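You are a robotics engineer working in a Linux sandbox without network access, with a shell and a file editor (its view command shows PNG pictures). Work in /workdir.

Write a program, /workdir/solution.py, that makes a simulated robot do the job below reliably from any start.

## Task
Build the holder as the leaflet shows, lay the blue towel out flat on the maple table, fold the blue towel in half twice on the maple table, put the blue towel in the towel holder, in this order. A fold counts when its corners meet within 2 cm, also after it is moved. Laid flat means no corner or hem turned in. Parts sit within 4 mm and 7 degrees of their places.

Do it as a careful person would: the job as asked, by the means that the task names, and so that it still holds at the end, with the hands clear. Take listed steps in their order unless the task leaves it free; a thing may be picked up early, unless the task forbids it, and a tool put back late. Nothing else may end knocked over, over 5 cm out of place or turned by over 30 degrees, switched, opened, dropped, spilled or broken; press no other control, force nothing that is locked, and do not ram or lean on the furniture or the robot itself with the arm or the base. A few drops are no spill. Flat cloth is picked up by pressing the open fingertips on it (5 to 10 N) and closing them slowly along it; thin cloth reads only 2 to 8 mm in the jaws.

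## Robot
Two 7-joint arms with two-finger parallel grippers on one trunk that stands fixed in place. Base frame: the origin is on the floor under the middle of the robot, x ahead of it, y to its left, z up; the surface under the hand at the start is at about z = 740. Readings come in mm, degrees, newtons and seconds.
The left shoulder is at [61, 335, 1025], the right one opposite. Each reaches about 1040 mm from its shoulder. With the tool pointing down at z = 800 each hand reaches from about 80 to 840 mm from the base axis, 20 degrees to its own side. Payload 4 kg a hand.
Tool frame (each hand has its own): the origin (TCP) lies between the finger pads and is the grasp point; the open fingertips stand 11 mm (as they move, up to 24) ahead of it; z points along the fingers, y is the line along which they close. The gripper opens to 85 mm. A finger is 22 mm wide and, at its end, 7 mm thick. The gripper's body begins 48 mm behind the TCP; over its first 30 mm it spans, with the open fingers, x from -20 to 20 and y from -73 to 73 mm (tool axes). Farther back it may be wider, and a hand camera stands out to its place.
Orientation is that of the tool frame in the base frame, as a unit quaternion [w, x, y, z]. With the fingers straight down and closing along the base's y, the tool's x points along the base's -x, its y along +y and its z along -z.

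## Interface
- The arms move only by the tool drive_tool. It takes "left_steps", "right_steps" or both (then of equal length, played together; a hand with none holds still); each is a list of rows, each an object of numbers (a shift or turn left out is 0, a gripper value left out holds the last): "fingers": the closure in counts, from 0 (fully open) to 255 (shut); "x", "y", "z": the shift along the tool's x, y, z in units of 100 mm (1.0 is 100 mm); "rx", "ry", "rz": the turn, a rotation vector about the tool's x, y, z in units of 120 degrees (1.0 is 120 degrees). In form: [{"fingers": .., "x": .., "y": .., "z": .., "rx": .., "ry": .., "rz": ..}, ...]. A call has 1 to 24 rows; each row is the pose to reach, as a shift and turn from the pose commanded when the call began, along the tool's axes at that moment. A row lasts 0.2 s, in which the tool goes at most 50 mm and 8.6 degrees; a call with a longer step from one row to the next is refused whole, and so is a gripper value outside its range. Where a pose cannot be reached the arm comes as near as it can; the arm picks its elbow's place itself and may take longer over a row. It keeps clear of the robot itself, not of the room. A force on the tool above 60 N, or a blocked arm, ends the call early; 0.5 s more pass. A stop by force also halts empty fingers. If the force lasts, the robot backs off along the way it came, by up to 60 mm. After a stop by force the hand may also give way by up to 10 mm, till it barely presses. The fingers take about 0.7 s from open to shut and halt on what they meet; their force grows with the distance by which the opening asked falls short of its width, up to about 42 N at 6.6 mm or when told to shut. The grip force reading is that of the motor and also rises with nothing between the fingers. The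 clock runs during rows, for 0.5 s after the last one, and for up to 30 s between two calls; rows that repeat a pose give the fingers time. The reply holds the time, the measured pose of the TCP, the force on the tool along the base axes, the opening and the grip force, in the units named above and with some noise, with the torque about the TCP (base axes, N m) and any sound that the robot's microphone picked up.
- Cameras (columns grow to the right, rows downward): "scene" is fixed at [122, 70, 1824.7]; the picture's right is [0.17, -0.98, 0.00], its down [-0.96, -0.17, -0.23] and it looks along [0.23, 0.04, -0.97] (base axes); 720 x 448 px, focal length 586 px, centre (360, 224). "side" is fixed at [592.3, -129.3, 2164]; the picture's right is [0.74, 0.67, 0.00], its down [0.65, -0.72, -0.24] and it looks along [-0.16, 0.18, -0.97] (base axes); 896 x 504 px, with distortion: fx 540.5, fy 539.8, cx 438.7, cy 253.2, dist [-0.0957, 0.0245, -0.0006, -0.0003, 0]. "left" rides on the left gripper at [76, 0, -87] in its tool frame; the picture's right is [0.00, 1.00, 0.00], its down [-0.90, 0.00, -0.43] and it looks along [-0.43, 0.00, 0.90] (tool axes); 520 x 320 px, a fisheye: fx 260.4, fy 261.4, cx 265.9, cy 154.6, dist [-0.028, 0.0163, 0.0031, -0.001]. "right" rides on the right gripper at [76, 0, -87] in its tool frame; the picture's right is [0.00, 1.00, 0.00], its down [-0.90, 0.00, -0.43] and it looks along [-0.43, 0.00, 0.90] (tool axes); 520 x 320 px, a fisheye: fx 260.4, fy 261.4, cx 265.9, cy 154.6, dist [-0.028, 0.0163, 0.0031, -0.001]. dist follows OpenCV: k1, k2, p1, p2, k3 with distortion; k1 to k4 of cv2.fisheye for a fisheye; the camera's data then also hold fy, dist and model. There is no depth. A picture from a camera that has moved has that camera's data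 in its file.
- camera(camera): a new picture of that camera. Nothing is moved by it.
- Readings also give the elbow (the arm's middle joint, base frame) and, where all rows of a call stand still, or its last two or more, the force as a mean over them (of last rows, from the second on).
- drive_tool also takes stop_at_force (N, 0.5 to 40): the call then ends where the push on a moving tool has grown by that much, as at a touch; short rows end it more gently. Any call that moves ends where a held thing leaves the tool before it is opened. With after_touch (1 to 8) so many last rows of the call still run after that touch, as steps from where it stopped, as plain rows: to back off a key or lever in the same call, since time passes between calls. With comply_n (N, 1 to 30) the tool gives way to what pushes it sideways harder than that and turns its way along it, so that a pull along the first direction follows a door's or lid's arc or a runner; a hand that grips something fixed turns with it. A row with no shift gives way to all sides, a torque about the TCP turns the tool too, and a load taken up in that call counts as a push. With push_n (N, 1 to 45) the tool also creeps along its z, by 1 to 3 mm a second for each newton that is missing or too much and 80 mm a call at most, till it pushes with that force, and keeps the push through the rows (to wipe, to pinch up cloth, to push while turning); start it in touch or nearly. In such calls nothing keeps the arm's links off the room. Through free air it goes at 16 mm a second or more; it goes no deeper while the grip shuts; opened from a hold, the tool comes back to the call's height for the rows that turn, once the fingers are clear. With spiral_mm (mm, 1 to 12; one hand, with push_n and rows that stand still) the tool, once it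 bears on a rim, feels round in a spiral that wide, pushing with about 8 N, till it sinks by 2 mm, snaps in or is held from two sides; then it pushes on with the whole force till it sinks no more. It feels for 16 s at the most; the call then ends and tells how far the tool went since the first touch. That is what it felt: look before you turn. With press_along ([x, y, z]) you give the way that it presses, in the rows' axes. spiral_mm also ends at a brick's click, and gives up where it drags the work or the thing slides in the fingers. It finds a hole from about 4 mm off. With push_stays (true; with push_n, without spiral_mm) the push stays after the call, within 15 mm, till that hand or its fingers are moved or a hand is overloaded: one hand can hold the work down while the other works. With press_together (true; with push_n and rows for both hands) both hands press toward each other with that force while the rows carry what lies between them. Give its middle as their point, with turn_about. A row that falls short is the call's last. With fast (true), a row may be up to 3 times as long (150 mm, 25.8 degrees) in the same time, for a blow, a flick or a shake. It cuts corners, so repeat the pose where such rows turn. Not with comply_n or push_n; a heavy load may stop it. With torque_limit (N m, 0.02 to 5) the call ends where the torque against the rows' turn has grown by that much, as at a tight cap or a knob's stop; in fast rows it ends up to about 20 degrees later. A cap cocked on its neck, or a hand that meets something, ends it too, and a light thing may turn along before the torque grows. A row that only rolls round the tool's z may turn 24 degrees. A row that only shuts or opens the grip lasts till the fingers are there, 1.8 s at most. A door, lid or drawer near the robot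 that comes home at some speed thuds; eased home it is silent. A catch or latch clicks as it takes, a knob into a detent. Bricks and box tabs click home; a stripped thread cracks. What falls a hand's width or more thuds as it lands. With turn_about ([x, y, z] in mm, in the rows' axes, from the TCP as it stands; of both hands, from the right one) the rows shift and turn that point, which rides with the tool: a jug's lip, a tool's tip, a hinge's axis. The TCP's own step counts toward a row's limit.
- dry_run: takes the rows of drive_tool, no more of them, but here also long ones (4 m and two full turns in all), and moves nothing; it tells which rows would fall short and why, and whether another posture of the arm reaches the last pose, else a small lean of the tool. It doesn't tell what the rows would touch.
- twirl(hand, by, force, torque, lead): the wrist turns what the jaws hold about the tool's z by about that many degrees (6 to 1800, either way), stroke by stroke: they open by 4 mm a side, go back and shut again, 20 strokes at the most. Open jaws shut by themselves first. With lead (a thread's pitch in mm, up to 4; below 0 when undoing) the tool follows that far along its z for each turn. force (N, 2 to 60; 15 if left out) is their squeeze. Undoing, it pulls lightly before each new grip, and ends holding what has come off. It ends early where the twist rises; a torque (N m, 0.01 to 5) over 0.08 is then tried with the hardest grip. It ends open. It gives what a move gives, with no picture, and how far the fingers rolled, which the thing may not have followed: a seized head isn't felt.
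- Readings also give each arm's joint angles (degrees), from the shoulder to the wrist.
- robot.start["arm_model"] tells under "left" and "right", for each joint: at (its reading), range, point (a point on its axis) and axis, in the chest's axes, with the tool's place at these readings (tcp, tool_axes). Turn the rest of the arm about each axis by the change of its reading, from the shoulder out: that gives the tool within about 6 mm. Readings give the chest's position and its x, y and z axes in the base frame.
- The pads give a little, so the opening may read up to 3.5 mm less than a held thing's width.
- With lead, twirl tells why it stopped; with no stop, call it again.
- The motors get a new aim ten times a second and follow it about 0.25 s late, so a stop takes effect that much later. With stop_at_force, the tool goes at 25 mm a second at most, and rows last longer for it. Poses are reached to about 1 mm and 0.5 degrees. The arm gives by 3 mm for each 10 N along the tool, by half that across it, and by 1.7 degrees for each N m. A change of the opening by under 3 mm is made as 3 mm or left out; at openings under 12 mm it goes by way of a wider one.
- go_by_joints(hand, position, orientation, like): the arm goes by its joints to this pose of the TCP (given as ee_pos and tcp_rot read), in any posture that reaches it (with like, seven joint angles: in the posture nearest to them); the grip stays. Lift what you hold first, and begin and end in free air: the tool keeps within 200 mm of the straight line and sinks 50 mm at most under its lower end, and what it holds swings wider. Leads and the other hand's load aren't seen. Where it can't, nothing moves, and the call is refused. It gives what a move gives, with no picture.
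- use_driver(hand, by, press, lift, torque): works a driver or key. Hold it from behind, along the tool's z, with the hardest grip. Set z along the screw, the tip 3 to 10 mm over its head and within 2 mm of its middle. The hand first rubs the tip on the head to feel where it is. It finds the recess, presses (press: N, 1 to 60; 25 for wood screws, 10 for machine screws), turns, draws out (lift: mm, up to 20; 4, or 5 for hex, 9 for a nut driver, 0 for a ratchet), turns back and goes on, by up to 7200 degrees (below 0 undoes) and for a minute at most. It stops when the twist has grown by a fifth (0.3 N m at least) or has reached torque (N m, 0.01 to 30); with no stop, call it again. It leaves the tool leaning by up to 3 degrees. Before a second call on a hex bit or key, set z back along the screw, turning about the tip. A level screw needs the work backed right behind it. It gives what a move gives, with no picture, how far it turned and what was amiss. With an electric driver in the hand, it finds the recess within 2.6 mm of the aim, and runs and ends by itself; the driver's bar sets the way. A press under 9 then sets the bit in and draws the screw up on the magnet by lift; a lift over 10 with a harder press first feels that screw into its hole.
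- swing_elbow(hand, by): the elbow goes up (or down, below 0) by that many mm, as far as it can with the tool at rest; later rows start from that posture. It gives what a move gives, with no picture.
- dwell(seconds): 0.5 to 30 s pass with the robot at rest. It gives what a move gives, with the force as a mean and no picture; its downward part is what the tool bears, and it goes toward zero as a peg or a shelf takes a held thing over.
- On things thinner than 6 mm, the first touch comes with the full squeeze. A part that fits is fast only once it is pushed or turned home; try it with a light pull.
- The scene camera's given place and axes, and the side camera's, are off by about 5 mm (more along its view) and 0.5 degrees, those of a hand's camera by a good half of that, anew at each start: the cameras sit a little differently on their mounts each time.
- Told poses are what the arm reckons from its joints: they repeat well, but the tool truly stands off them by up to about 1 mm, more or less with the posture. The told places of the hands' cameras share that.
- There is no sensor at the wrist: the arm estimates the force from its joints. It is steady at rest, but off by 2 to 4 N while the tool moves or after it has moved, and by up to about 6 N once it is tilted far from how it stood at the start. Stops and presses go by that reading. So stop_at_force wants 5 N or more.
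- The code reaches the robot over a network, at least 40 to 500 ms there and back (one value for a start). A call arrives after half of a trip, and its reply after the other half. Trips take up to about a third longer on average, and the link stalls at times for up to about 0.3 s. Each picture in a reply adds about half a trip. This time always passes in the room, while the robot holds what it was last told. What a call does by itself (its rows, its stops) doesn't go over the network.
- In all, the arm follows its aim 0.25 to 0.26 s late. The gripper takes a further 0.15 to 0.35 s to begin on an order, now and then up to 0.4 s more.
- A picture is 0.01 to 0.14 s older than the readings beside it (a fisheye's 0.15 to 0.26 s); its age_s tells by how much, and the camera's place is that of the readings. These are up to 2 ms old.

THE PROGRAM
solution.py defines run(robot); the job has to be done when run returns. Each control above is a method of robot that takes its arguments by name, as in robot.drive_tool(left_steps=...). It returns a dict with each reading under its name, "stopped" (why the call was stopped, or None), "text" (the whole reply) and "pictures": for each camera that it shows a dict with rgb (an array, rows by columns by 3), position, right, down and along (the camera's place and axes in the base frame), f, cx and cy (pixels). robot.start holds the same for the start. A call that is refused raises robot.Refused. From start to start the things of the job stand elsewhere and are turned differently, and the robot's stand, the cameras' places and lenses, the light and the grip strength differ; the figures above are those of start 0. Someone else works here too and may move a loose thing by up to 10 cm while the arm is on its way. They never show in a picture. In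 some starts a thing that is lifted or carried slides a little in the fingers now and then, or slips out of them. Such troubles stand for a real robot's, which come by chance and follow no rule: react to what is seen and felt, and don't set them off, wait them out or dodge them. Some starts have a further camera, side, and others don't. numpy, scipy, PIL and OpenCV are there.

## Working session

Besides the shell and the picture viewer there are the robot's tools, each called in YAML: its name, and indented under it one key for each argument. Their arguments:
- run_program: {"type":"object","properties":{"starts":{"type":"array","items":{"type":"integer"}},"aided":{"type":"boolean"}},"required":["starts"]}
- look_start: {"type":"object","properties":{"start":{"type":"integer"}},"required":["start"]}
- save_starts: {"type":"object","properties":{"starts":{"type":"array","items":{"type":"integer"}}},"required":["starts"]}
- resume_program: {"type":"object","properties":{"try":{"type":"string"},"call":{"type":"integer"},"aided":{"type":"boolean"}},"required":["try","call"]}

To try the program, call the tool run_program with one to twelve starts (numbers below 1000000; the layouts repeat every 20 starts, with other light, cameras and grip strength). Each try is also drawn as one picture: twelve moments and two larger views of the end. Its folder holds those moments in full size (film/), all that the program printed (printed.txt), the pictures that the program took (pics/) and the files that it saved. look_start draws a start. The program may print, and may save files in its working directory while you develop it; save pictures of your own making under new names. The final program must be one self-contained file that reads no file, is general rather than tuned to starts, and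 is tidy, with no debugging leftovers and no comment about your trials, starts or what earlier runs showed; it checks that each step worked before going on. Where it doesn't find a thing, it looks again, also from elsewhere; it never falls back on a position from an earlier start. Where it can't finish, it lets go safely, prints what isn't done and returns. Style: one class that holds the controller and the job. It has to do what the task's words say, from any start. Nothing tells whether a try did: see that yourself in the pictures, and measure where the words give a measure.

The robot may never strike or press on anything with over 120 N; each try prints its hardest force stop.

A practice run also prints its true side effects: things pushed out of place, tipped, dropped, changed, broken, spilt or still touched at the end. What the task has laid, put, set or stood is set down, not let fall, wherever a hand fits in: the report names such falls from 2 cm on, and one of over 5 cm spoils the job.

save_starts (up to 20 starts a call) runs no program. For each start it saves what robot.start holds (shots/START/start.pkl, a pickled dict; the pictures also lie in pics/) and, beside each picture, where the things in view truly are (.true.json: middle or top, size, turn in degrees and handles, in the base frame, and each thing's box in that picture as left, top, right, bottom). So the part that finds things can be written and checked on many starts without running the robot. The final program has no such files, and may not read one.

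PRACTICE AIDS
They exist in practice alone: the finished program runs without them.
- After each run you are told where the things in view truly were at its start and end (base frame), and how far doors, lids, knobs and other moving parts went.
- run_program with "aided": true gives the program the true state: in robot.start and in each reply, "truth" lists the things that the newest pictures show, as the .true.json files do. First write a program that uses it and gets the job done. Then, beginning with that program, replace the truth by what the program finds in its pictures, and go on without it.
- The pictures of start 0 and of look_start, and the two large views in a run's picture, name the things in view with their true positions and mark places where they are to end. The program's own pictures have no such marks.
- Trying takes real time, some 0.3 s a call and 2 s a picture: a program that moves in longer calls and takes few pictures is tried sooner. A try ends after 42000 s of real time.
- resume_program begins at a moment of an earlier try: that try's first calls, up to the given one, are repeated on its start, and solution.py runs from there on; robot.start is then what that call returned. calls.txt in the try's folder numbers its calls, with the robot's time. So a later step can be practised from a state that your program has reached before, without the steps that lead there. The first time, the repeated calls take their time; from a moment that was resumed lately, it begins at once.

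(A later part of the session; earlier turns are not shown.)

```bash
cd /workdir && cat src/e_towel.py
```

```text
    # ------------------------------------------------------------------ handling the towel

    def towel_view(self, hand, y):
        xy = (470, y + 110) if hand == 'left' else (410, y - 110)
        return self.vantage(hand, xy, 1170, -180, 0, 14)

    def see_towel(self):
        """Look for the towel with both hands, beside the holder first, and note how much table is free for it."""
        holder = max(local(self.base, a * BASE[0] / 2, BASE[1] / 2)[1] for a in (-1, 1))
        apart = max(0, 300 - (self.at['left'] - self.at['right'])[1]) / 2
        for aside in (0, apart) if apart else ():
            self.go({hand: self.at[hand] + pose([0, side * aside, max(0, CLEAR - self.at[hand][2])], 0)
                     for hand, side in HANDS.items()})
        for y in holder + np.array([230, 30, 400]):
            for hand in sorted(HANDS, key=lambda hand: HANDS[hand] * (self.at[hand][1] - y)):
                self.travel({hand: self.towel_view(hand, y)}, widths={hand: OPEN}, hold=1)
            towel = self.towel_in([self.look(hand) for hand in HANDS])
            if towel:
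                board = cv2.erode(towel.other.astype(np.uint8), np.ones((5, 5))) > 0
                board &= (abs(GRID[..., 0] - 400) < 160) & (GRID[..., 1] > holder + 300)
                limit = GRID[board][:, 1].min(initial=self.lane[1] if self.lane else holder + 500)
                self.lane = holder, max(limit, holder + 430)
                return towel
        raise RuntimeError('the towel was not found')

    def footing(self, hand, xy, yaw, splay=0.0, z=TABLE):
        """The pose in which both fingertips touch down here, the wrist leaning to its own side or as its reach demands."""
        splay *= -HANDS[hand] * np.sin(np.radians(yaw))
        aims = [pose([*xy, z + 11 * abs(np.sin(np.radians(pitch)))], yaw, pitch)
                for pitch in sorted(range(-40, 41, 2), key=lambda pitch: abs(pitch - splay))]
        return next((aim for aim in aims if REACH[0] + 3 < self.posture(hand, aim)[1] < REACH[1] - 3), aims[0])

    def stroke(self, outward, start, end, push):
        """Shut or open the fingers along the cloth while they press on it; only the outward one moves, if there is one."""
        self.press(outward, push)
        rows = int(abs(end - start) / 4)
        widths = np.interp(np.arange(1, rows + 4), [0, rows], [start, end])
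        paths = {hand: [self.at[hand] + pose((drawn_back(width) - drawn_back(start)) * self.axes(hand)[:, 2]
                                             + np.append(way, abs(self.axes(hand)[2, 1])) * (width - start) / 2, 0)
                        for width in widths] for hand, way in outward.items()}
        if not self.play(paths, dict.fromkeys(outward, widths), push_n=push):
            self.grip(outward, end)

    def touch(self, aims, width):
        """Set the fingertips down at this opening, or the lower one if the hand leans along their closing line."""
        aims = {hand: aim + pose([0, 0, (width / 2 + 7) * abs(frame(*aim[3:])[2, 1])], 0) for hand, aim in aims.items()}
        self.travel({hand: aim + pose([0, 0, 45], 0) for hand, aim in aims.items()}, widths=dict.fromkeys(aims, width))
        self.go({hand: aim + pose(drawn_back(width) * frame(*aim[3:])[:, 2], 0) for hand, aim in aims.items()},
                step=8, stop_at_force=9)

    def pinch(self, aims, outward=None, width=PINCH, pause=0, rise=0, least=(1, 1)):
        """Pinch up a ridge of cloth with each hand; if one reads thinner than least, all are smoothed out again.

        With pause, the fingers stop at that opening and rise off the table, so that an inner layer stays in the ridge.
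        """
        outward = {hand: outward[hand] if outward else (0, 0) for hand in aims}
        self.touch(aims, width)
        self.cn('touch')
        self.stroke(outward, width, pause, 9 if pause else 7)
        low = {hand: self.at[hand] + pose([0, 0, 2], 0) for hand in aims}
        if pause:
            self.cn('tent')
            self.shift(aims, [0, 0, rise])
            widths = np.arange(pause - 5, -16, -5.0)
            self.play({hand: [self.at[hand] + pose((drawn_back(max(width, 0)) - drawn_back(pause)) * self.axes(hand)[:, 2], 0)
                              for width in widths] for hand in aims}, dict.fromkeys(aims, widths))
        self.shift(aims, [0, 0, 4], hold=2)
        self.cn('closed')
        if any(self.width(hand) < bulk for hand, bulk in zip(aims, least)):
            self.go(low)
            self.stroke(outward, 0, min(width + 16, OPEN), 5)
            raise InterruptedError(self.tip(next(iter(aims)))[:2])
        self.held.update(dict.fromkeys(aims, 1.0))
        self.shift(aims, [0, 0, 36], step=10)
        self.cn('lifted')

    def lay(self, ends, toward, drop, brush, start=1.0, low=22, taut=False):
        """Bring the hanging towel down along a curve on which its lower hem trails over the table."""
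        def curve(u, above=0):
            high = start * (1 - u)
            back = drop * high + brush * (0.2 * high + 0.8 * high ** 3) if taut else (drop + brush) * high ** 1.6
            return {hand: end + pose([*(-back * toward), drop * high + low * u + above], 0)
                    for hand, end in ends.items()}
        if start == 1:
            self.carry(curve(0, 25), step=22, ease=True, hold=3)
        self.go(curve(0), step=16)
        self.trace(curve, step=20, ease=True)

    def wipe(self, ends):
        """Let the hanging towel down in front of the table and draw it over the edge, which opens its lower hem."""
        for x, z, pitch in ((-10, 260, 28), (-20, 120, 30), (55, 120, 20), (135, 120, 0)):
            self.go({hand: pose([EDGE + x, end[1], TABLE + z], end[3], pitch) for hand, end in ends.items()},
                    step=20 if x < 0 else 14, ease=x < 0)

    def unpinch(self, ends, outward, width):
        """Set the pinched ridge down inward, so that the flap beyond it lies outward, and smooth it out."""
        self.held = {}
        self.go({hand: end + pose([*(-15 * outward[hand]), 3], 0) for hand, end in ends.items()}, step=6)
        self.stroke({hand: 1.5 * way for hand, way in outward.items()}, 0, width, 4)
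        self.shift(ends, [0, 0, 70], step=20)

    def corner_grip(self, hand, end, line, place):
        """The pose for pinching a hem's end, and the yaw that turns the hem onto the line at its new place."""
        xy = end.xy + INSET * end.into + (PINCH / 2 + 9 if end.score > 0.6 else 15) * end.along
        turn = wrap(bearing(-HANDS[hand] * line) - bearing(end.along))
        easy = (self.easy_yaw(hand, place) + self.easy_yaw(hand, xy) + turn) / 2
        yaw = wrap(bearing(line) + 90, easy, 180)
        return self.footing(hand, xy, yaw - turn), yaw

    def clearest_hem(self, towel, folded, rng):
        """The length of the hem to lift the towel by, and its end for each hand."""
        choices = []
        for length, shown, *pair in hems(towel):
            ends = dict(zip(HANDS, sorted(pair, key=lambda end: end.xy @ [0.7, -1])))
            merit = sum(end.score for end in pair) + min(shown / length, 1) + rng.normal(0, 0.03)
            merit += 0.4 * (length == TOWEL[0] and pair[0].into[0] < -0.5 and pair[1].score > 0.6)      # allows a wipe
            merit += 0.8 * (folded and length == TOWEL[1] and pair[0].into[1] < -0.5)       # a fold's open end
            merit -= 0.7 * sum(pair[0].into @ into > 0.7 for into in self.lifted)           # has been tried
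            merit -= 1.0 * (np.linalg.norm(pair[0].xy - pair[1].xy) < 160)                  # too short for two hands
            merit -= 2.0 * any(np.linalg.norm(end.xy - self.shoulder[hand][:2]) > 860 or end.xy[0] < EDGE + 5
                               for hand, end in ends.items())
            choices.append((merit, length, ends))
        return max(choices, key=lambda choice: choice[0])[1:]

    def toss(self, hand, aim, style=ANY_LAYER):
        """Lift the towel by one pinch and let it down on the free table."""
        self.use(hand)
        self.pinch({hand: aim}, None, *style)
        self.shift([hand], [0, 0, 370], step=20)
        self.cn('hung')
        for x, up, step in ((470, 400, 30), (350, 20, 20)):
            xy = x, self.lane[0] + 190
            self.go({hand: self.footing(hand, xy, wrap(aim[3], self.easy_yaw(hand, xy), 180), 0, TABLE + up)}, step=step, ease=True)
        self.let_go(hand, 30)

    def spread(self, length, ends, style):
        """Lift the towel by the ends of a hem, stretch that and lay the towel down; by one end if two hands do not fit."""
        self.say(f'{length} ' + ' '.join(f'{c.xy} {c.score:.2f} a{bearing(c.along):.0f} i{bearing(c.into):.0f}' for c in ends.values()), [])
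        line = np.array([0, 1] if length == TOWEL[0] else [-1, 0])
        toward = np.rint(heading(bearing(line) + wrap(bearing(ends['right'].into) - bearing(ends['right'].along)) + 180))
        drop, gap = sum(TOWEL) - length - INSET, length - 92
        middle = np.array([400, np.mean(self.lane)])
        place = middle + toward * 0.45 * drop
        grips = {hand: self.corner_grip(hand, end, line, place + HANDS[hand] * line * gap / 2) for hand, end in ends.items()}
        outward = {hand: -end.along for hand, end in ends.items()}
        first, second = sorted(HANDS, key=lambda hand: -ends[hand].score)
        apart = np.linalg.norm((grips['left'][0] - grips['right'][0])[:2])
        if apart < 112:
            aim = grips[first][0]
            hand = 'left' if aim[1] > 20 else 'right'
            return self.toss(hand, self.footing(hand, aim[:2], wrap(aim[3], self.easy_yaw(hand, aim), 180)), style)
        if apart < 200:
            self.use(first)
            self.pinch({first: grips[first][0]}, None, *style)
            outward[second] = 0, 0
        self.pinch({hand: grips[hand][0] for hand in HANDS if hand not in self.held}, outward, *style)

        def held(xy, gap, up=0):
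            return {hand: self.footing(hand, xy + side * line * gap / 2, grips[hand][1], 16) + pose([0, 0, up], 0)
                    for hand, side in HANDS.items()}
        self.carry(held(middle, min(gap, np.linalg.norm((self.at['left'] - self.at['right'])[:2])), drop + 25), step=25, ease=True)
        if not self.go(held(middle, gap, drop + 25), step=5, stop_at_force=6):
            gap = (self.at['left'] - self.at['right'])[:2] @ line - 4
        self.say(f'gap {gap:.0f}')
        self.raise_elbow('left')
        aims = held(place, gap)
        if toward[0] > 0:
            self.wipe(aims)
        self.lay(aims, toward, drop, 50, 0.47 if toward[0] > 0 else 1)
        self.unpinch(aims, {hand: side * line for hand, side in HANDS.items()}, style[0] + 6)
        self.lifted[-1] = -toward

    def open_out(self, towel, attempt, misses):
        """Make one move toward a flat towel; of one that an earlier move has left folded, take only the top layer."""
        folded = attempt > 0 and towel.share < 0.62
        length, ends = self.clearest_hem(towel, folded, np.random.default_rng(attempt))
        self.lifted.append(ends['left'].into * (misses > 0))
        self.spread(length, ends, TOP_LAYER if folded and not misses else ANY_LAYER)
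        if folded:
            self.lifted = []

    def smooth_corner(self, towel, index):
        """Pin the towel with one finger just inside a curled corner, and brush the curl outward with the other."""
        corner, width = towel.corners[index], min(2 * towel.gaps[index] + 22, OPEN)
        outward = unit(unit(corner - towel.corners[index - 1]) + unit(corner - towel.corners[index - 3]))
        xy = corner - (width - 4) * outward
        hand = 'left' if xy[1] > np.mean(self.lane) else 'right'
        yaw = wrap(bearing(outward) + 90, self.easy_yaw(hand, xy), 180)
        self.use(hand)
        self.touch({hand: self.footing(hand, xy, yaw) + pose([0, 0, 0], 0, 0, 3 * heading(yaw + 90) @ outward)}, 0)
        self.stroke({hand: outward}, 0, width, 5)
        self.shift([hand], [0, 0, 60], step=20)

    def crease_down(self, ends, toward, drop, brush, sweep=0):
        """Lay the towel down by its crease, let go, and sweep the crease over or draw the fingers off it."""
        self.lay(ends, toward, drop, brush, low=9, taut=True)
        self.cn('low')
        self.grip(HANDS, 23)
        if sweep:
            self.shift(HANDS, [0, 0, 10], step=10)
            self.shift(HANDS, [*(sweep * toward), 10], step=10)
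        self.go({hand: self.at[hand] + pose(-45 * self.axes(hand)[:, 2], 0) for hand in HANDS}, step=12)
        self.go({hand: pose(self.at[hand][:3] + [0, 0, 60], *self.at[hand][3:5]) for hand in HANDS})
        self.cn('free')

    def fold_once(self, towel):
        """Pinch the line across the flat towel's middle at both its ends, lift it and lay the towel down doubled."""
        a, b, c, d = towel.corners
        grips, middle, turn = crease_grips(towel, (a + d) / 2, (b + c) / 2, (13.5, 13.5), (-180, 0), (0, 0))
        # Pinching askew takes out the shear with which the towel lies, so that its halves hang in line.
        askew = np.clip(2 * (np.linalg.norm(b - d) - np.linalg.norm(a - c)), -12, 12)
        self.say(f'askew {askew:.0f}', [])
        self.pinch({hand: aim + pose([0, 0, 0], askew) for hand, aim in placed(grips, middle + [0, 4], turn).items()})
        self.ply = self.width('left')
        drop = (TOWEL[0] - PINCH) / 2
        self.go(placed(grips, middle, turn, drop + 45), step=20)
        self.cn('hung')
        self.crease_down(placed(grips, np.array([410, self.lane[0] + 125]), 0, 0, -30), heading(-90), drop + 15, 55)

    def fold_again(self, towel):
        """Fold the doubled towel in the same way, across the first fold.

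        At the open end the fingers lean, so that their outer edges bite into both hems.
        """
        a, b, c, d = towel.corners
        right, left = (striped_middle(towel, (near + far) / 2, unit(far - near)) + [aside, 0]
                       for near, far, aside in ((a, b, self.BIAS[1]), (d, c, self.BIAS[0])))
        self.say(f'centre {right} {left} outline {(a + b) / 2} {(c + d) / 2} ply {self.ply}', [])
        grips, middle, turn = crease_grips(towel, right, left, (11.7, 15), (-360, -360), (18, 6))
        self.pinch(placed(grips, middle, turn), least=(self.ply + 0.8, 1))
        self.shift(HANDS, [0, 0, 125], step=20)
        self.cn('hung')
        self.lay_packet(grips)

    def lay_packet(self, grips):
        """Lay the hanging packet on the table the same way round as it will go into the holder."""
        self.crease_down(placed(grips, np.array([430, self.lane[0] + 135]), 180, 0, self.ROLL), heading(-90), 138, 35)

    def lift_packet(self, towel):
        """Pin the packet just inside its crease, push the crease up against that finger with the other, and lift it."""
        a, b, c, d = towel.corners
        grips, middle, turn = crease_grips(towel, b + 30 * unit(c - b), a + 30 * unit(d - a), (18, 17), (-360, -360), (6, 6))
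        turn, lean = wrap(turn, 180), 24
        outward, slant = heading(turn + 90), np.cos(np.radians(lean))
        self.pinch(placed(grips, middle + (10 + slant * PINCH / 2) * outward, turn, 0, lean),
                   dict.fromkeys(HANDS, slant * outward), least=(2.95, 2.95))
        self.go(placed(grips, middle, turn, 165), step=20)
        self.cn('hung')
        return grips

    def stow(self, towel):
        """Lay the packet into the holder over the left wall. If the holder is not seen, put it back and give False."""
        grips = self.lift_packet(towel)
        self.shift(HANDS, [0, 0, 45])
        self.carry(placed(grips, local(self.base, -18, 140), self.base.yaw + 180, 220), step=22, ease=True, hold=1)
        if not self.see_base([self.look('right')]):
            self.lay_packet(grips)
            self.find_base('right')
            return False
        self.say(f'base again {self.base.middle} {self.base.yaw:.1f}')
        self.cn('over')
        ends = placed(grips, local(self.base, -18, -46), self.base.yaw + 180, BASE[2])
        self.crease_down(ends, heading(self.base.yaw - 90), 140, 45, 25)
        return True

    def lies_in_holder(self):
        """Whether the towel shows from above as a neat packet within the holder."""
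        self.use('right')
        views = []
        for along in (-50, 20):
            self.travel({'right': self.vantage('right', local(self.base, along), 1120, self.base.yaw - 180, 0, 14)},
                        widths={'right': OPEN}, hold=1)
            views.append(self.look('right'))
        towel = self.towel_in(views, TABLE + BASE[2] + 6)
        self.begin('5', towel)
        return towel and measures(towel, PACKET, 9) and inside(self.base, towel.outline, 5).all()

    def fetch(self, towel):
        """Lift the towel off the holder by one pinch and let it down on the free table."""
        room = cv2.distanceTransform(towel.cloth, cv2.DIST_L2, 3)
        for name in self.seated:
            room[inside(self.slat_place(name), GRID, 35)] = 0
        xy = GRID[np.unravel_index(room.argmax(), room.shape)]
        yaw = wrap(self.base.yaw + 90, self.easy_yaw('right', xy), 180)
        self.toss('right', self.footing('right', xy, yaw, 0, TABLE + BASE[2] * inside(self.base, xy, 20)))

    def pack_towel(self):
        """Flatten the towel, fold it twice and stow it, going on from how it is seen to lie after each move."""
        moves = misses = slack = 0          # moves counts the folds and the re-layings of the packet
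        smoothed = np.zeros(4, bool)
        for attempt in range(40):
            towel = self.see_towel()
            before, moves = moves if misses < 3 else 0, 0
            try:
                if inside(self.base, towel.outline, -15).any():
                    self.begin('F', towel)
                    self.fetch(towel)
                elif measures(towel, FLAT, 32) and (towel.gaps * ~smoothed).max() > 9:
                    self.begin('S', towel)
                    corner = (towel.gaps * ~smoothed).argmax()
                    smoothed[corner] = True
                    self.smooth_corner(towel, corner)
                elif measures(towel, FLAT, 11 + slack):
                    self.begin('1', towel)
                    self.fold_once(towel)
                    moves, slack, self.lifted = 1, 0, []
                elif before == 1 and measures(towel, HALF, 17):
                    self.begin('2', towel)
                    self.fold_again(towel)
                    moves = 2
                elif before > 1 and measures(towel, PACKET, 5.5 if before == 2 else 7):
                    self.begin('4', towel)
                    if self.stow(towel) and self.lies_in_holder():
                        return
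                    moves = before
                elif before in (2, 3) and measures(towel, PACKET, 14):
                    self.begin('3', towel)
                    self.lay_packet(self.lift_packet(towel))
                    moves = before + 1
                else:
                    self.begin('O', towel)
                    slack = min(slack + measures(towel, FLAT, 14), 2)
                    smoothed[:] = False
                    self.open_out(towel, attempt, misses)
                misses = 0
            except (InterruptedError, RuntimeError):
                self.say('SLIPPED')
                moves, misses = before * (before > 1), misses % 3 + 1
                self.set_down()
        raise RuntimeError('the towel did not come to lie right')

    # ------------------------------------------------------------------ the job

    def run(self):
        """Do the steps in their order; if one cannot be finished, let go and tell what is left."""
        steps = [('build the holder', self.build_holder), ('lay out, fold and stow the towel', self.pack_towel)]
        try:
            while steps:
                steps[0][1]()
                steps.pop(0)
        except (RuntimeError, InterruptedError, self.robot.Refused) as trouble:
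            with suppress(RuntimeError, InterruptedError, self.robot.Refused):
                self.set_down()
            print(f'Not done: {"; ".join(name for name, _ in steps)} ({trouble}).')
```

```bash
cd /workdir && cat src/a_head.py
```

```text
"""Build the towel holder, lay the towel flat, fold it twice and put it in the holder.

Lengths are in mm, angles in degrees and forces in N, in the robot's base frame. A hand's pose is
(x, y, z, yaw, pitch, roll), where x, y, z is the place of its shut fingertips. Everything is found
with the two hand cameras, which are first calibrated on the holder's base.
"""
from contextlib import suppress
from itertools import chain, combinations, permutations, product
from types import SimpleNamespace

import cv2
import numpy as np
from scipy.optimize import differential_evolution
from scipy.spatial.transform import Rotation

HANDS = {'left': 1, 'right': -1}                 # each with the sign of y on its side
TABLE = 740.0                   # height of the table top
EDGE = 195.0                    # x of its near edge
TIP = 24.0                      # shut fingertips ahead of the TCP
WRIST = 309.0                   # wrist behind the TCP
UPPER_ARM, FOREARM = 421.0, 314.0
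REACH = (268.0, 705.0)          # wrist distances from the shoulder that the arms manage
OPEN = 85.0                     # the jaws' widest opening
CLEAR = 900.0                   # fingertip height for going from place to place
CARRY = 843.0                   # height of a carried slat's lower edge

BASE = (284.0, 224.0, 19.0)     # parts as length, width, height
SIDE = (260.0, 10.0, 60.0)
CROSS = (236.0, 10.0, 68.0)
GROOVE = (261.8, 11.8, 12.0)
GROOVE_OFFSET = 98.0            # grooves from the base's middle line
NOTCH_OFFSET = 110.0            # a side slat's notch from its middle
BITE = 36.0                     # how far the fingertips reach down a slat
SEARCH = (0, 1.3, -1.3, 2.6, -2.6, 3.9, -3.9, 5.2, -5.2)    # offsets at which a seat is felt for

TOWEL = (390.0, 270.0)
STRIPES = 38.6                  # the pitch of its white stripes, which run lengthwise
MARGINS = (23.5, 13.5)          # the first stripe's middle from either long hem
FLAT, HALF, PACKET = (272.0, 390.0), (277.0, 195.0), (198.0, 138.0)     # in x and y as it lies between folds
PINCH = 48.0                    # the opening from which a ridge of cloth is pinched up
ANY_LAYER, TOP_LAYER = (PINCH, 0, 0), (36, 20, 7)       # pinches as opening, pause and rise
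INSET = 12.0                    # how far inside a hem the middle of a fingertip goes

CELL = 2.0                      # the top view's grid covers the table within reach
GRID = np.stack(np.meshgrid(np.arange(150, 720, CELL), np.arange(-560, 800, CELL), indexing='ij'), -1)


def unit(v):
    return np.asarray(v, float) / (np.linalg.norm(v, axis=-1, keepdims=True) + 1e-12)


def heading(angle):
    return np.array([np.cos(np.radians(angle)), np.sin(np.radians(angle))])


def bearing(v):
    return float(np.degrees(np.arctan2(v[1], v[0])))


def wrap(angle, about=0.0, period=360.0):
    return about + (angle - about + period / 2) % period - period / 2


def angle_between(axes, others):
    return np.degrees(Rotation.from_matrix(axes.T @ others).magnitude())


def pose(place, yaw, pitch=0.0, roll=0.0):
    return np.array([*place, yaw, pitch, roll], float)


def frame(yaw, pitch=0.0, roll=0.0):
    """Tool axes: pitch leans the fingers about their closing line, roll leans them along it."""
    return Rotation.from_euler('ZXY', [yaw, roll, 180 - pitch], degrees=True).as_matrix()


def one_row(origin, start, place, axes):
    """The place and axes, or as much of the way to them as one row may go."""
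    shift, turn = place - origin, Rotation.from_matrix(start.T @ axes).as_rotvec(degrees=True)
    share = 1 / max(1, np.linalg.norm(shift) / 49.5, np.linalg.norm(turn) / 8.5)
    return origin + share * shift, start @ Rotation.from_rotvec(share * turn, degrees=True).as_matrix()


def drawn_back(width):
    """How far the fingertips stand behind their shut place at this opening."""
    return 57 * (np.cos(np.radians(6)) - np.sqrt(1 - (width / 114 - 0.1045) ** 2))


def part(size, middle, axes):
    """A box whose axes run along its length, width and height."""
    return SimpleNamespace(size=size, middle=np.array(middle, float), axes=axes, yaw=bearing(axes[:, 0]))


def standing(size, xy, bottom, yaw, tilt=0.0, lean=0.0):
    """A part with its lowest corner at the height bottom; tilt dips its front end, lean turns it about its length."""
    axes = Rotation.from_euler('ZYX', [yaw, tilt, lean], degrees=True).as_matrix()
    return part(size, [*xy, bottom + abs(axes[2]) @ size / 2], axes)


def foot(thing):
    return thing.middle[2] - abs(thing.axes[2]) @ thing.size / 2


def local(thing, along, across=0.0):
    """The xy of a point given in a part's own axes."""
    return thing.middle[:2] + along * heading(thing.yaw) + across * heading(thing.yaw + 90)


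def sample(view, image, points):
    """The image's values where these points show in the view; 0 outside the picture."""
    x, y, z = np.moveaxis((points - view.place) @ view.axes, -1, 0)
    radius = np.hypot(x, y) + 1e-9
    angle = np.arctan2(radius, z)
    scale = angle * np.polyval([*view.dist[::-1], 1], np.minimum(angle, 1.4) ** 2) / radius
    column, row = x * scale * view.focal[0] + view.centre[0], y * scale * view.focal[1] + view.centre[1]
    return cv2.remap(image, np.atleast_2d(column).astype(np.float32), np.atleast_2d(row).astype(np.float32),
                     cv2.INTER_LINEAR).reshape(x.shape + image.shape[2:])


def overhead(view, image, z):
    """The image as a top view of the plane at height z."""
    return sample(view, image, np.dstack([GRID, np.full(GRID.shape[:2], z)]))


def hits(thing, eye, points):
    """Which sight lines from the eye through the points meet the part."""
    axes, half = thing.axes, np.array(thing.size) / 2
    origin, rays = (eye - thing.middle) @ axes, (points - eye) @ axes + 1e-9
    a, b = (-half - origin) / rays, (half - origin) / rays
    return np.minimum(a, b).max(-1) < np.maximum(a, b).min(-1)


def outline(thing, eye):
    """Points on the part's outline as seen from the eye, and unit normals toward the brighter side."""
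    axes, half = thing.axes, np.array(thing.size) / 2
    near = (eye - thing.middle) @ axes
    edges = []
    for (i, j), a, b in product(combinations(range(3), 2), (-1, 1), (-1, 1)):
        if (a * near[i] > half[i]) != (b * near[j] > half[j]):
            out = a * np.eye(3)[i] + b * np.eye(3)[j]
            edges.append((out * half, 3 - i - j, half[3 - i - j], np.zeros(3)))
    if thing.size == BASE:
        for side, (i, j), a in product((-1, 1), ((0, 1), (1, 0)), (-1, 1)):
            middle = np.array([0, side * GROOVE_OFFSET, half[2]])
            edges.append((middle + a * GROOVE[i] / 2 * np.eye(3)[i], j, GROOVE[j] / 2, middle))
    points, normals = [], []
    for middle, k, length, inside in edges:
        steps = np.linspace(3 - length, length - 3, max(2, int(length / 3)))
        normal = unit(np.cross(middle - near, np.eye(3)[k]))
        points.append(middle + steps[:, None] * np.eye(3)[k])
        normals.append(np.tile(normal * np.sign(normal @ (middle - inside)), (len(steps), 1)))
    return np.vstack(points) @ axes.T + thing.middle, np.vstack(normals) @ axes.T


def inside(thing, xy, margin=0.0):
    """Which of the points lie within the part's footprint, grown by the margin."""
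    offset = xy - thing.middle[:2]
    return ((abs(offset @ heading(thing.yaw)) < thing.size[0] / 2 + margin)
            & (abs(offset @ heading(thing.yaw + 90)) < thing.size[1] / 2 + margin))


def oblongs(evidence, size, rim, least, step=3):
    """The xy and yaw of oblongs, best first, in a top view that is 1 on them and -1 around them."""
    reach = int((np.hypot(*size[:2]) / 2 + rim) / CELL) + 1
    offsets = np.moveaxis(np.mgrid[-reach:reach + 1, -reach:reach + 1], 0, -1) * CELL
    yaws, scores = np.arange(-90, 90, step), []
    for yaw in yaws:
        shape = standing(size, (0, 0), 0, yaw)
        inner = inside(shape, offsets)
        outer = inside(shape, offsets, rim) & ~inner
        kernel = (inner / inner.sum() - outer / outer.sum()).astype(np.float32) / 2
        scores.append(cv2.filter2D(evidence, -1, kernel, borderType=cv2.BORDER_CONSTANT))
    score, yaw = np.max(scores, 0), yaws[np.argmax(scores, 0)]
    while score.max() > least:
        at = np.unravel_index(score.argmax(), score.shape)
        yield GRID[at], float(yaw[at])
        score[inside(standing(size, GRID[at], 0, yaw[at]), GRID, rim)] = 0


def likeness(states, size, views):
    """How well slats match the unexplained walnut and edges in the views; a state holds standing's numbers."""
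    half, unit_axes = np.array(size) / 2, np.eye(3)
    edges = [(a * unit_axes[i], b * unit_axes[j], step * unit_axes[3 - i - j], weight)
             for (i, j), steps, weight in (((1, 2), np.linspace(-0.75, 0.75, 8), 1), ((0, 2), [0], 3),
                                           ((0, 1), [-0.35, 0.35], 2))
             for a, b, step in product((-1, 1), (-1, 1), steps)]
    first, second, steps, weights = map(np.array, zip(*edges))
    rim, out = (first + second + steps) * half, 2.5 * (first + second)
    rounded = (second[:, 2] > 0) & ((first[:, 0] < 0) | (first[:, 0] > 0) & (size == CROSS))
    rim[rounded] -= 1.1 * out[rounded]
    core = np.array(list(product(np.linspace(-0.9, 0.9, 6), [0], (-0.7, 0, 0.7)))) * half
    axes = Rotation.from_euler('ZYX', states[:, 3:], degrees=True).as_matrix()
    middles = states[:, :3] + np.outer(abs(axes[:, 2]) @ half, [0, 0, 1])
    points = middles[:, None] + np.vstack([rim, rim - out, rim + out, core]) @ axes.transpose(0, 2, 1)
    score = 0
    for view in views:
        eye = np.einsum('nij,ni->nj', axes, view.place - middles)
        a, b = (eye @ normals.T > abs(normals) @ half for normals in (first, second))
        on, within, beyond, body = np.split(sample(view, view.unexplained, points), len(rim) * np.arange(1, 4), 1)
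        score += (np.average(on[..., 1], 1, (a | b) * weights) + 0.4 * body[..., 0].mean(1)
                  + 0.3 * np.average((within - beyond)[..., 0], 1, (a ^ b) * weights))
    return score / len(views)


def evolve(seeds, size, views):
    """The score and the slat that evolve from these states."""
    seeds = seeds + np.random.default_rng(0).normal(0, 1.2, (50, 6))
    low, high = seeds.min(0) - [25, 25, 25, 10, 15, 25], seeds.max(0) + [25, 25, 25, 10, 15, 25]
    low[2] = TABLE
    result = differential_evolution(
        lambda states: -likeness(states.T, size, views), list(zip(low, high)), strategy='randtobest1bin', maxiter=200,
        tol=0.002, init=seeds, mutation=(0.4, 0.9), recombination=0.9, polish=False, vectorized=True,
        updating='deferred', seed=0)
    return -result.fun, standing(size, result.x[:2], *result.x[2:])


def best_slat(sizes, views):
    """The score and the slat that match the views best."""
    rng, count, found = np.random.default_rng(0), 4000, []
    walnut = np.mean([overhead(view, view.unexplained[..., 0], TABLE + 35) for view in views], 0)
    cells = GRID[(walnut > 0.25) & (GRID[..., 0] > 220) & (GRID[..., 0] < 560)]
    if len(cells) < 50:
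        return 0.0, None
    for leans in (np.zeros(count), np.where(rng.random(count) < 0.5, 90, rng.uniform(20, 160, count))):
        yaws = np.where(rng.random(count) < 0.5, rng.normal(0, 12, count), rng.uniform(-90, 90, count))
        seeds = np.column_stack([rng.choice(cells, count), TABLE + rng.choice([0, 12, 19, 28, 67], count),
                                 yaws, np.zeros(count), leans])
        seeds = seeds[np.argsort(-likeness(seeds, sizes[0], views))[:50]]
        found += [evolve(seeds, size, views) for size in set(sizes)]
    slat = notched(max(found, key=lambda pair: pair[0])[1], views)
    angles = Rotation.from_matrix(slat.axes).as_euler('ZYX', degrees=True)
    return evolve(np.array([*slat.middle[:2], foot(slat), *angles]), slat.size, views)


def notched(slat, views):
    """The slat with its axes turned so that its notches are where the views show them."""
    places, edge = ([NOTCH_OFFSET], 1) if slat.size == SIDE else ([-GROOVE_OFFSET, GROOVE_OFFSET], -1)
    spots = [((0, 0, edge), (0, 0, edge * slat.size[2] / 2))]
    spots += [((0, side, 0), (0, 5 * side, edge * (slat.size[2] / 2 - depth))) for side in (-1, 1) for depth in (6, 16)]
    scores = {}
    for flip in ((1, 1, 1), (-1, -1, 1), (1, -1, -1), (-1, 1, -1)):
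        axes, scores[flip] = slat.axes * flip, 0.0
        for view, along, (normal, spot) in product(views, places, spots):
            lines = np.add.outer([along, 0.7 * along], np.arange(-8, 9, 1.0))[..., None] * [1, 0, 0] + spot
            points = slat.middle + lines @ axes.T
            notch, plain = sample(view, view.ridge, points).mean(1)
            facing = unit(view.place - points[0, 8]) @ axes @ normal
            scores[flip] += max(facing, 0) ** 2 * (notch - plain - 0.06) * sample(view, view.free, points).min()
    return part(slat.size, slat.middle, slat.axes * max(scores, key=scores.get))


def disc(cells):
    return cv2.getStructuringElement(cv2.MORPH_ELLIPSE, (cells, cells))


def read(image, xy):
    """A top view's values at these places."""
    cells = np.clip(np.rint((xy - GRID[0, 0]) / CELL).astype(int), 0, np.array(image.shape) - 1)
    return image[cells[..., 0], cells[..., 1]]


def own_corners(towel):
    """The places on the towel's outline that look most like its own corners, with the ways of the long and short hem."""
    patch = np.array(list(product((5, 13, 21, 29), np.arange(3, 40, 3.0))))
    rim = np.array([(-6, b) for b in range(-6, 37, 6)] + [(a, -6) for a in range(0, 25, 6)], float)
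    found = []
    for yaw, turn in product(range(0, 360, 6), (90, -90)):
        ways = np.array([heading(yaw), heading(yaw + turn)])
        places = towel.outline[:, None] + patch @ ways
        blue, white = read(towel.blue, places), read(towel.white, places)
        bare = 1 - read(towel.cloth, towel.outline[:, None] + rim @ ways).mean(1)
        for margin in MARGINS:
            off = abs(wrap(patch[:, 1] - margin, 0, STRIPES))
            scores = blue[:, (off > 10) & (patch[:, 1] > 4)].mean(1) * white[:, off < 5].mean(1) * bare ** 2
            found += [(scores[i], i, ways) for i in np.argsort(-scores)[:40]]
    corners = []
    for score, i, ways in sorted(found, key=lambda entry: -entry[0]):
        if len(corners) < 6 and all(np.linalg.norm(towel.outline[i] - corner.xy) > 30 for corner in corners):
            corners.append(SimpleNamespace(xy=towel.outline[i], hems=ways, score=score))
    return corners


def hems(towel):
    """For each hem that starts at a likely corner: its length, how far it shows, and its two ends.

    An end has its xy, its score, and the ways along the hem and into the cloth.
    """
    corners = own_corners(towel)
    for length, order in zip(TOWEL, (1, -1)):
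        ends = [SimpleNamespace(xy=corner.xy, score=corner.score, along=corner.hems[::order][0], into=corner.hems[::order][1])
                for corner in corners]
        for end in ends:
            runs = (towel.outline - end.xy) @ end.along - 0.6 * abs((towel.outline - end.xy) @ end.into)
            xy = towel.outline[runs.argmax()]
            back = unit(end.xy - xy)
            tip = SimpleNamespace(xy=xy, score=0.4, along=back, into=heading(wrap(bearing(back) + 90, bearing(end.into), 180)))
            yield length, runs.max(), end, next(
                (other for other in ends if other.score > 0.6 and np.linalg.norm(other.xy - xy) < 25
                 and other.along @ tip.along > 0.8 and other.into @ tip.into > 0.7), tip)


def four_sides(points):
    """The corners of four straight sides along an outline, anticlockwise from near right.

    Also gives how far the outline strays from these sides, and how far it stays from each corner.
    """
    corners = cv2.boxPoints(cv2.minAreaRect(points.astype(np.float32))).astype(float)
    for _ in range(2):
        lines = []
        for a, b in zip(corners, np.roll(corners, -1, 0)):
            across = unit([a[1] - b[1], b[0] - a[0]])
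            along, off = (points - a) @ (b - a) / np.sum((b - a) ** 2), (points - a) @ across
            side = (abs(along - 0.5) < 0.44) & (abs(off) < 25)
            slope, start = np.polyfit(along[side], off[side], 1) if side.sum() > 10 else (0, 0)
            lines.append(np.cross([*(a + start * across), 1], [*(b + (start + slope) * across), 1]))
        meetings = np.cross(np.roll(lines, 1, 0), lines)
        corners = meetings[:, :2] / meetings[:, 2:]
    corners = np.array(sorted(corners, key=lambda corner: bearing(corner - corners.mean(0))))
    strays = [abs(cv2.pointPolygonTest(shape.astype(np.float32), tuple(map(float, point)), True))
              for shape, others in ((corners, points), (points, corners)) for point in others]
    return corners, max(strays), np.array(strays[-4:])


def measures(towel, size, stray):
    """Whether the towel lies as an oblong of this size, from which its outline strays by no more than this."""
    return towel.stray < stray and np.all(abs(towel.sides - [*size, *size]) < stray + 3)


def striped_middle(towel, xy, across):
    """The point near xy that the top layer's stripes show to be midway between its long hems."""
    offsets = (GRID - xy) @ across
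    near = (towel.cloth > 0) & (abs((GRID - xy) @ [-across[1], across[0]]) < 55) & (abs(offsets) < 2.5 * STRIPES)
    wave = (towel.white[near] - towel.white[near].mean()) @ np.exp(2j * np.pi * offsets[near] / STRIPES)
    stripe = np.angle(wave) * STRIPES / (2 * np.pi) + 1.4
    return xy + across * (stripe - np.sign(stripe - 2) * (MARGINS[0] - MARGINS[1]) / 2)


def crease_grips(towel, right, left, insets, yaws, splays):
    """The hands' poses at both ends of a line across the towel, in that line's own axes; its middle and its bearing."""
    middle, turn = (right + left) / 2, bearing(left - right)
    along, across = ((towel.outline - middle) @ heading(turn + angle) for angle in (0, 90))
    return {hand: pose([along[(abs(across) < 26) & (side * along > 0)].mean() - side * inset, 0,
                        TABLE + 11 * abs(heading(splay)[1])], yaw, -side * splay * heading(yaw)[0])
            for (hand, side), inset, yaw, splay in zip(HANDS.items(), insets, yaws, splays)}, middle, turn


def placed(grips, xy, turn, up=0.0, roll=0.0):
    """The grips' poses for a crease through xy at this bearing, the wrists leaning to its left by roll."""
    return {hand: pose([*(xy + grip[0] * heading(turn)), grip[2] + up], turn + grip[3], grip[4], -roll * heading(grip[3])[0])
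            for hand, grip in grips.items()}


class TowelJob:
    """The controller and the job."""
```

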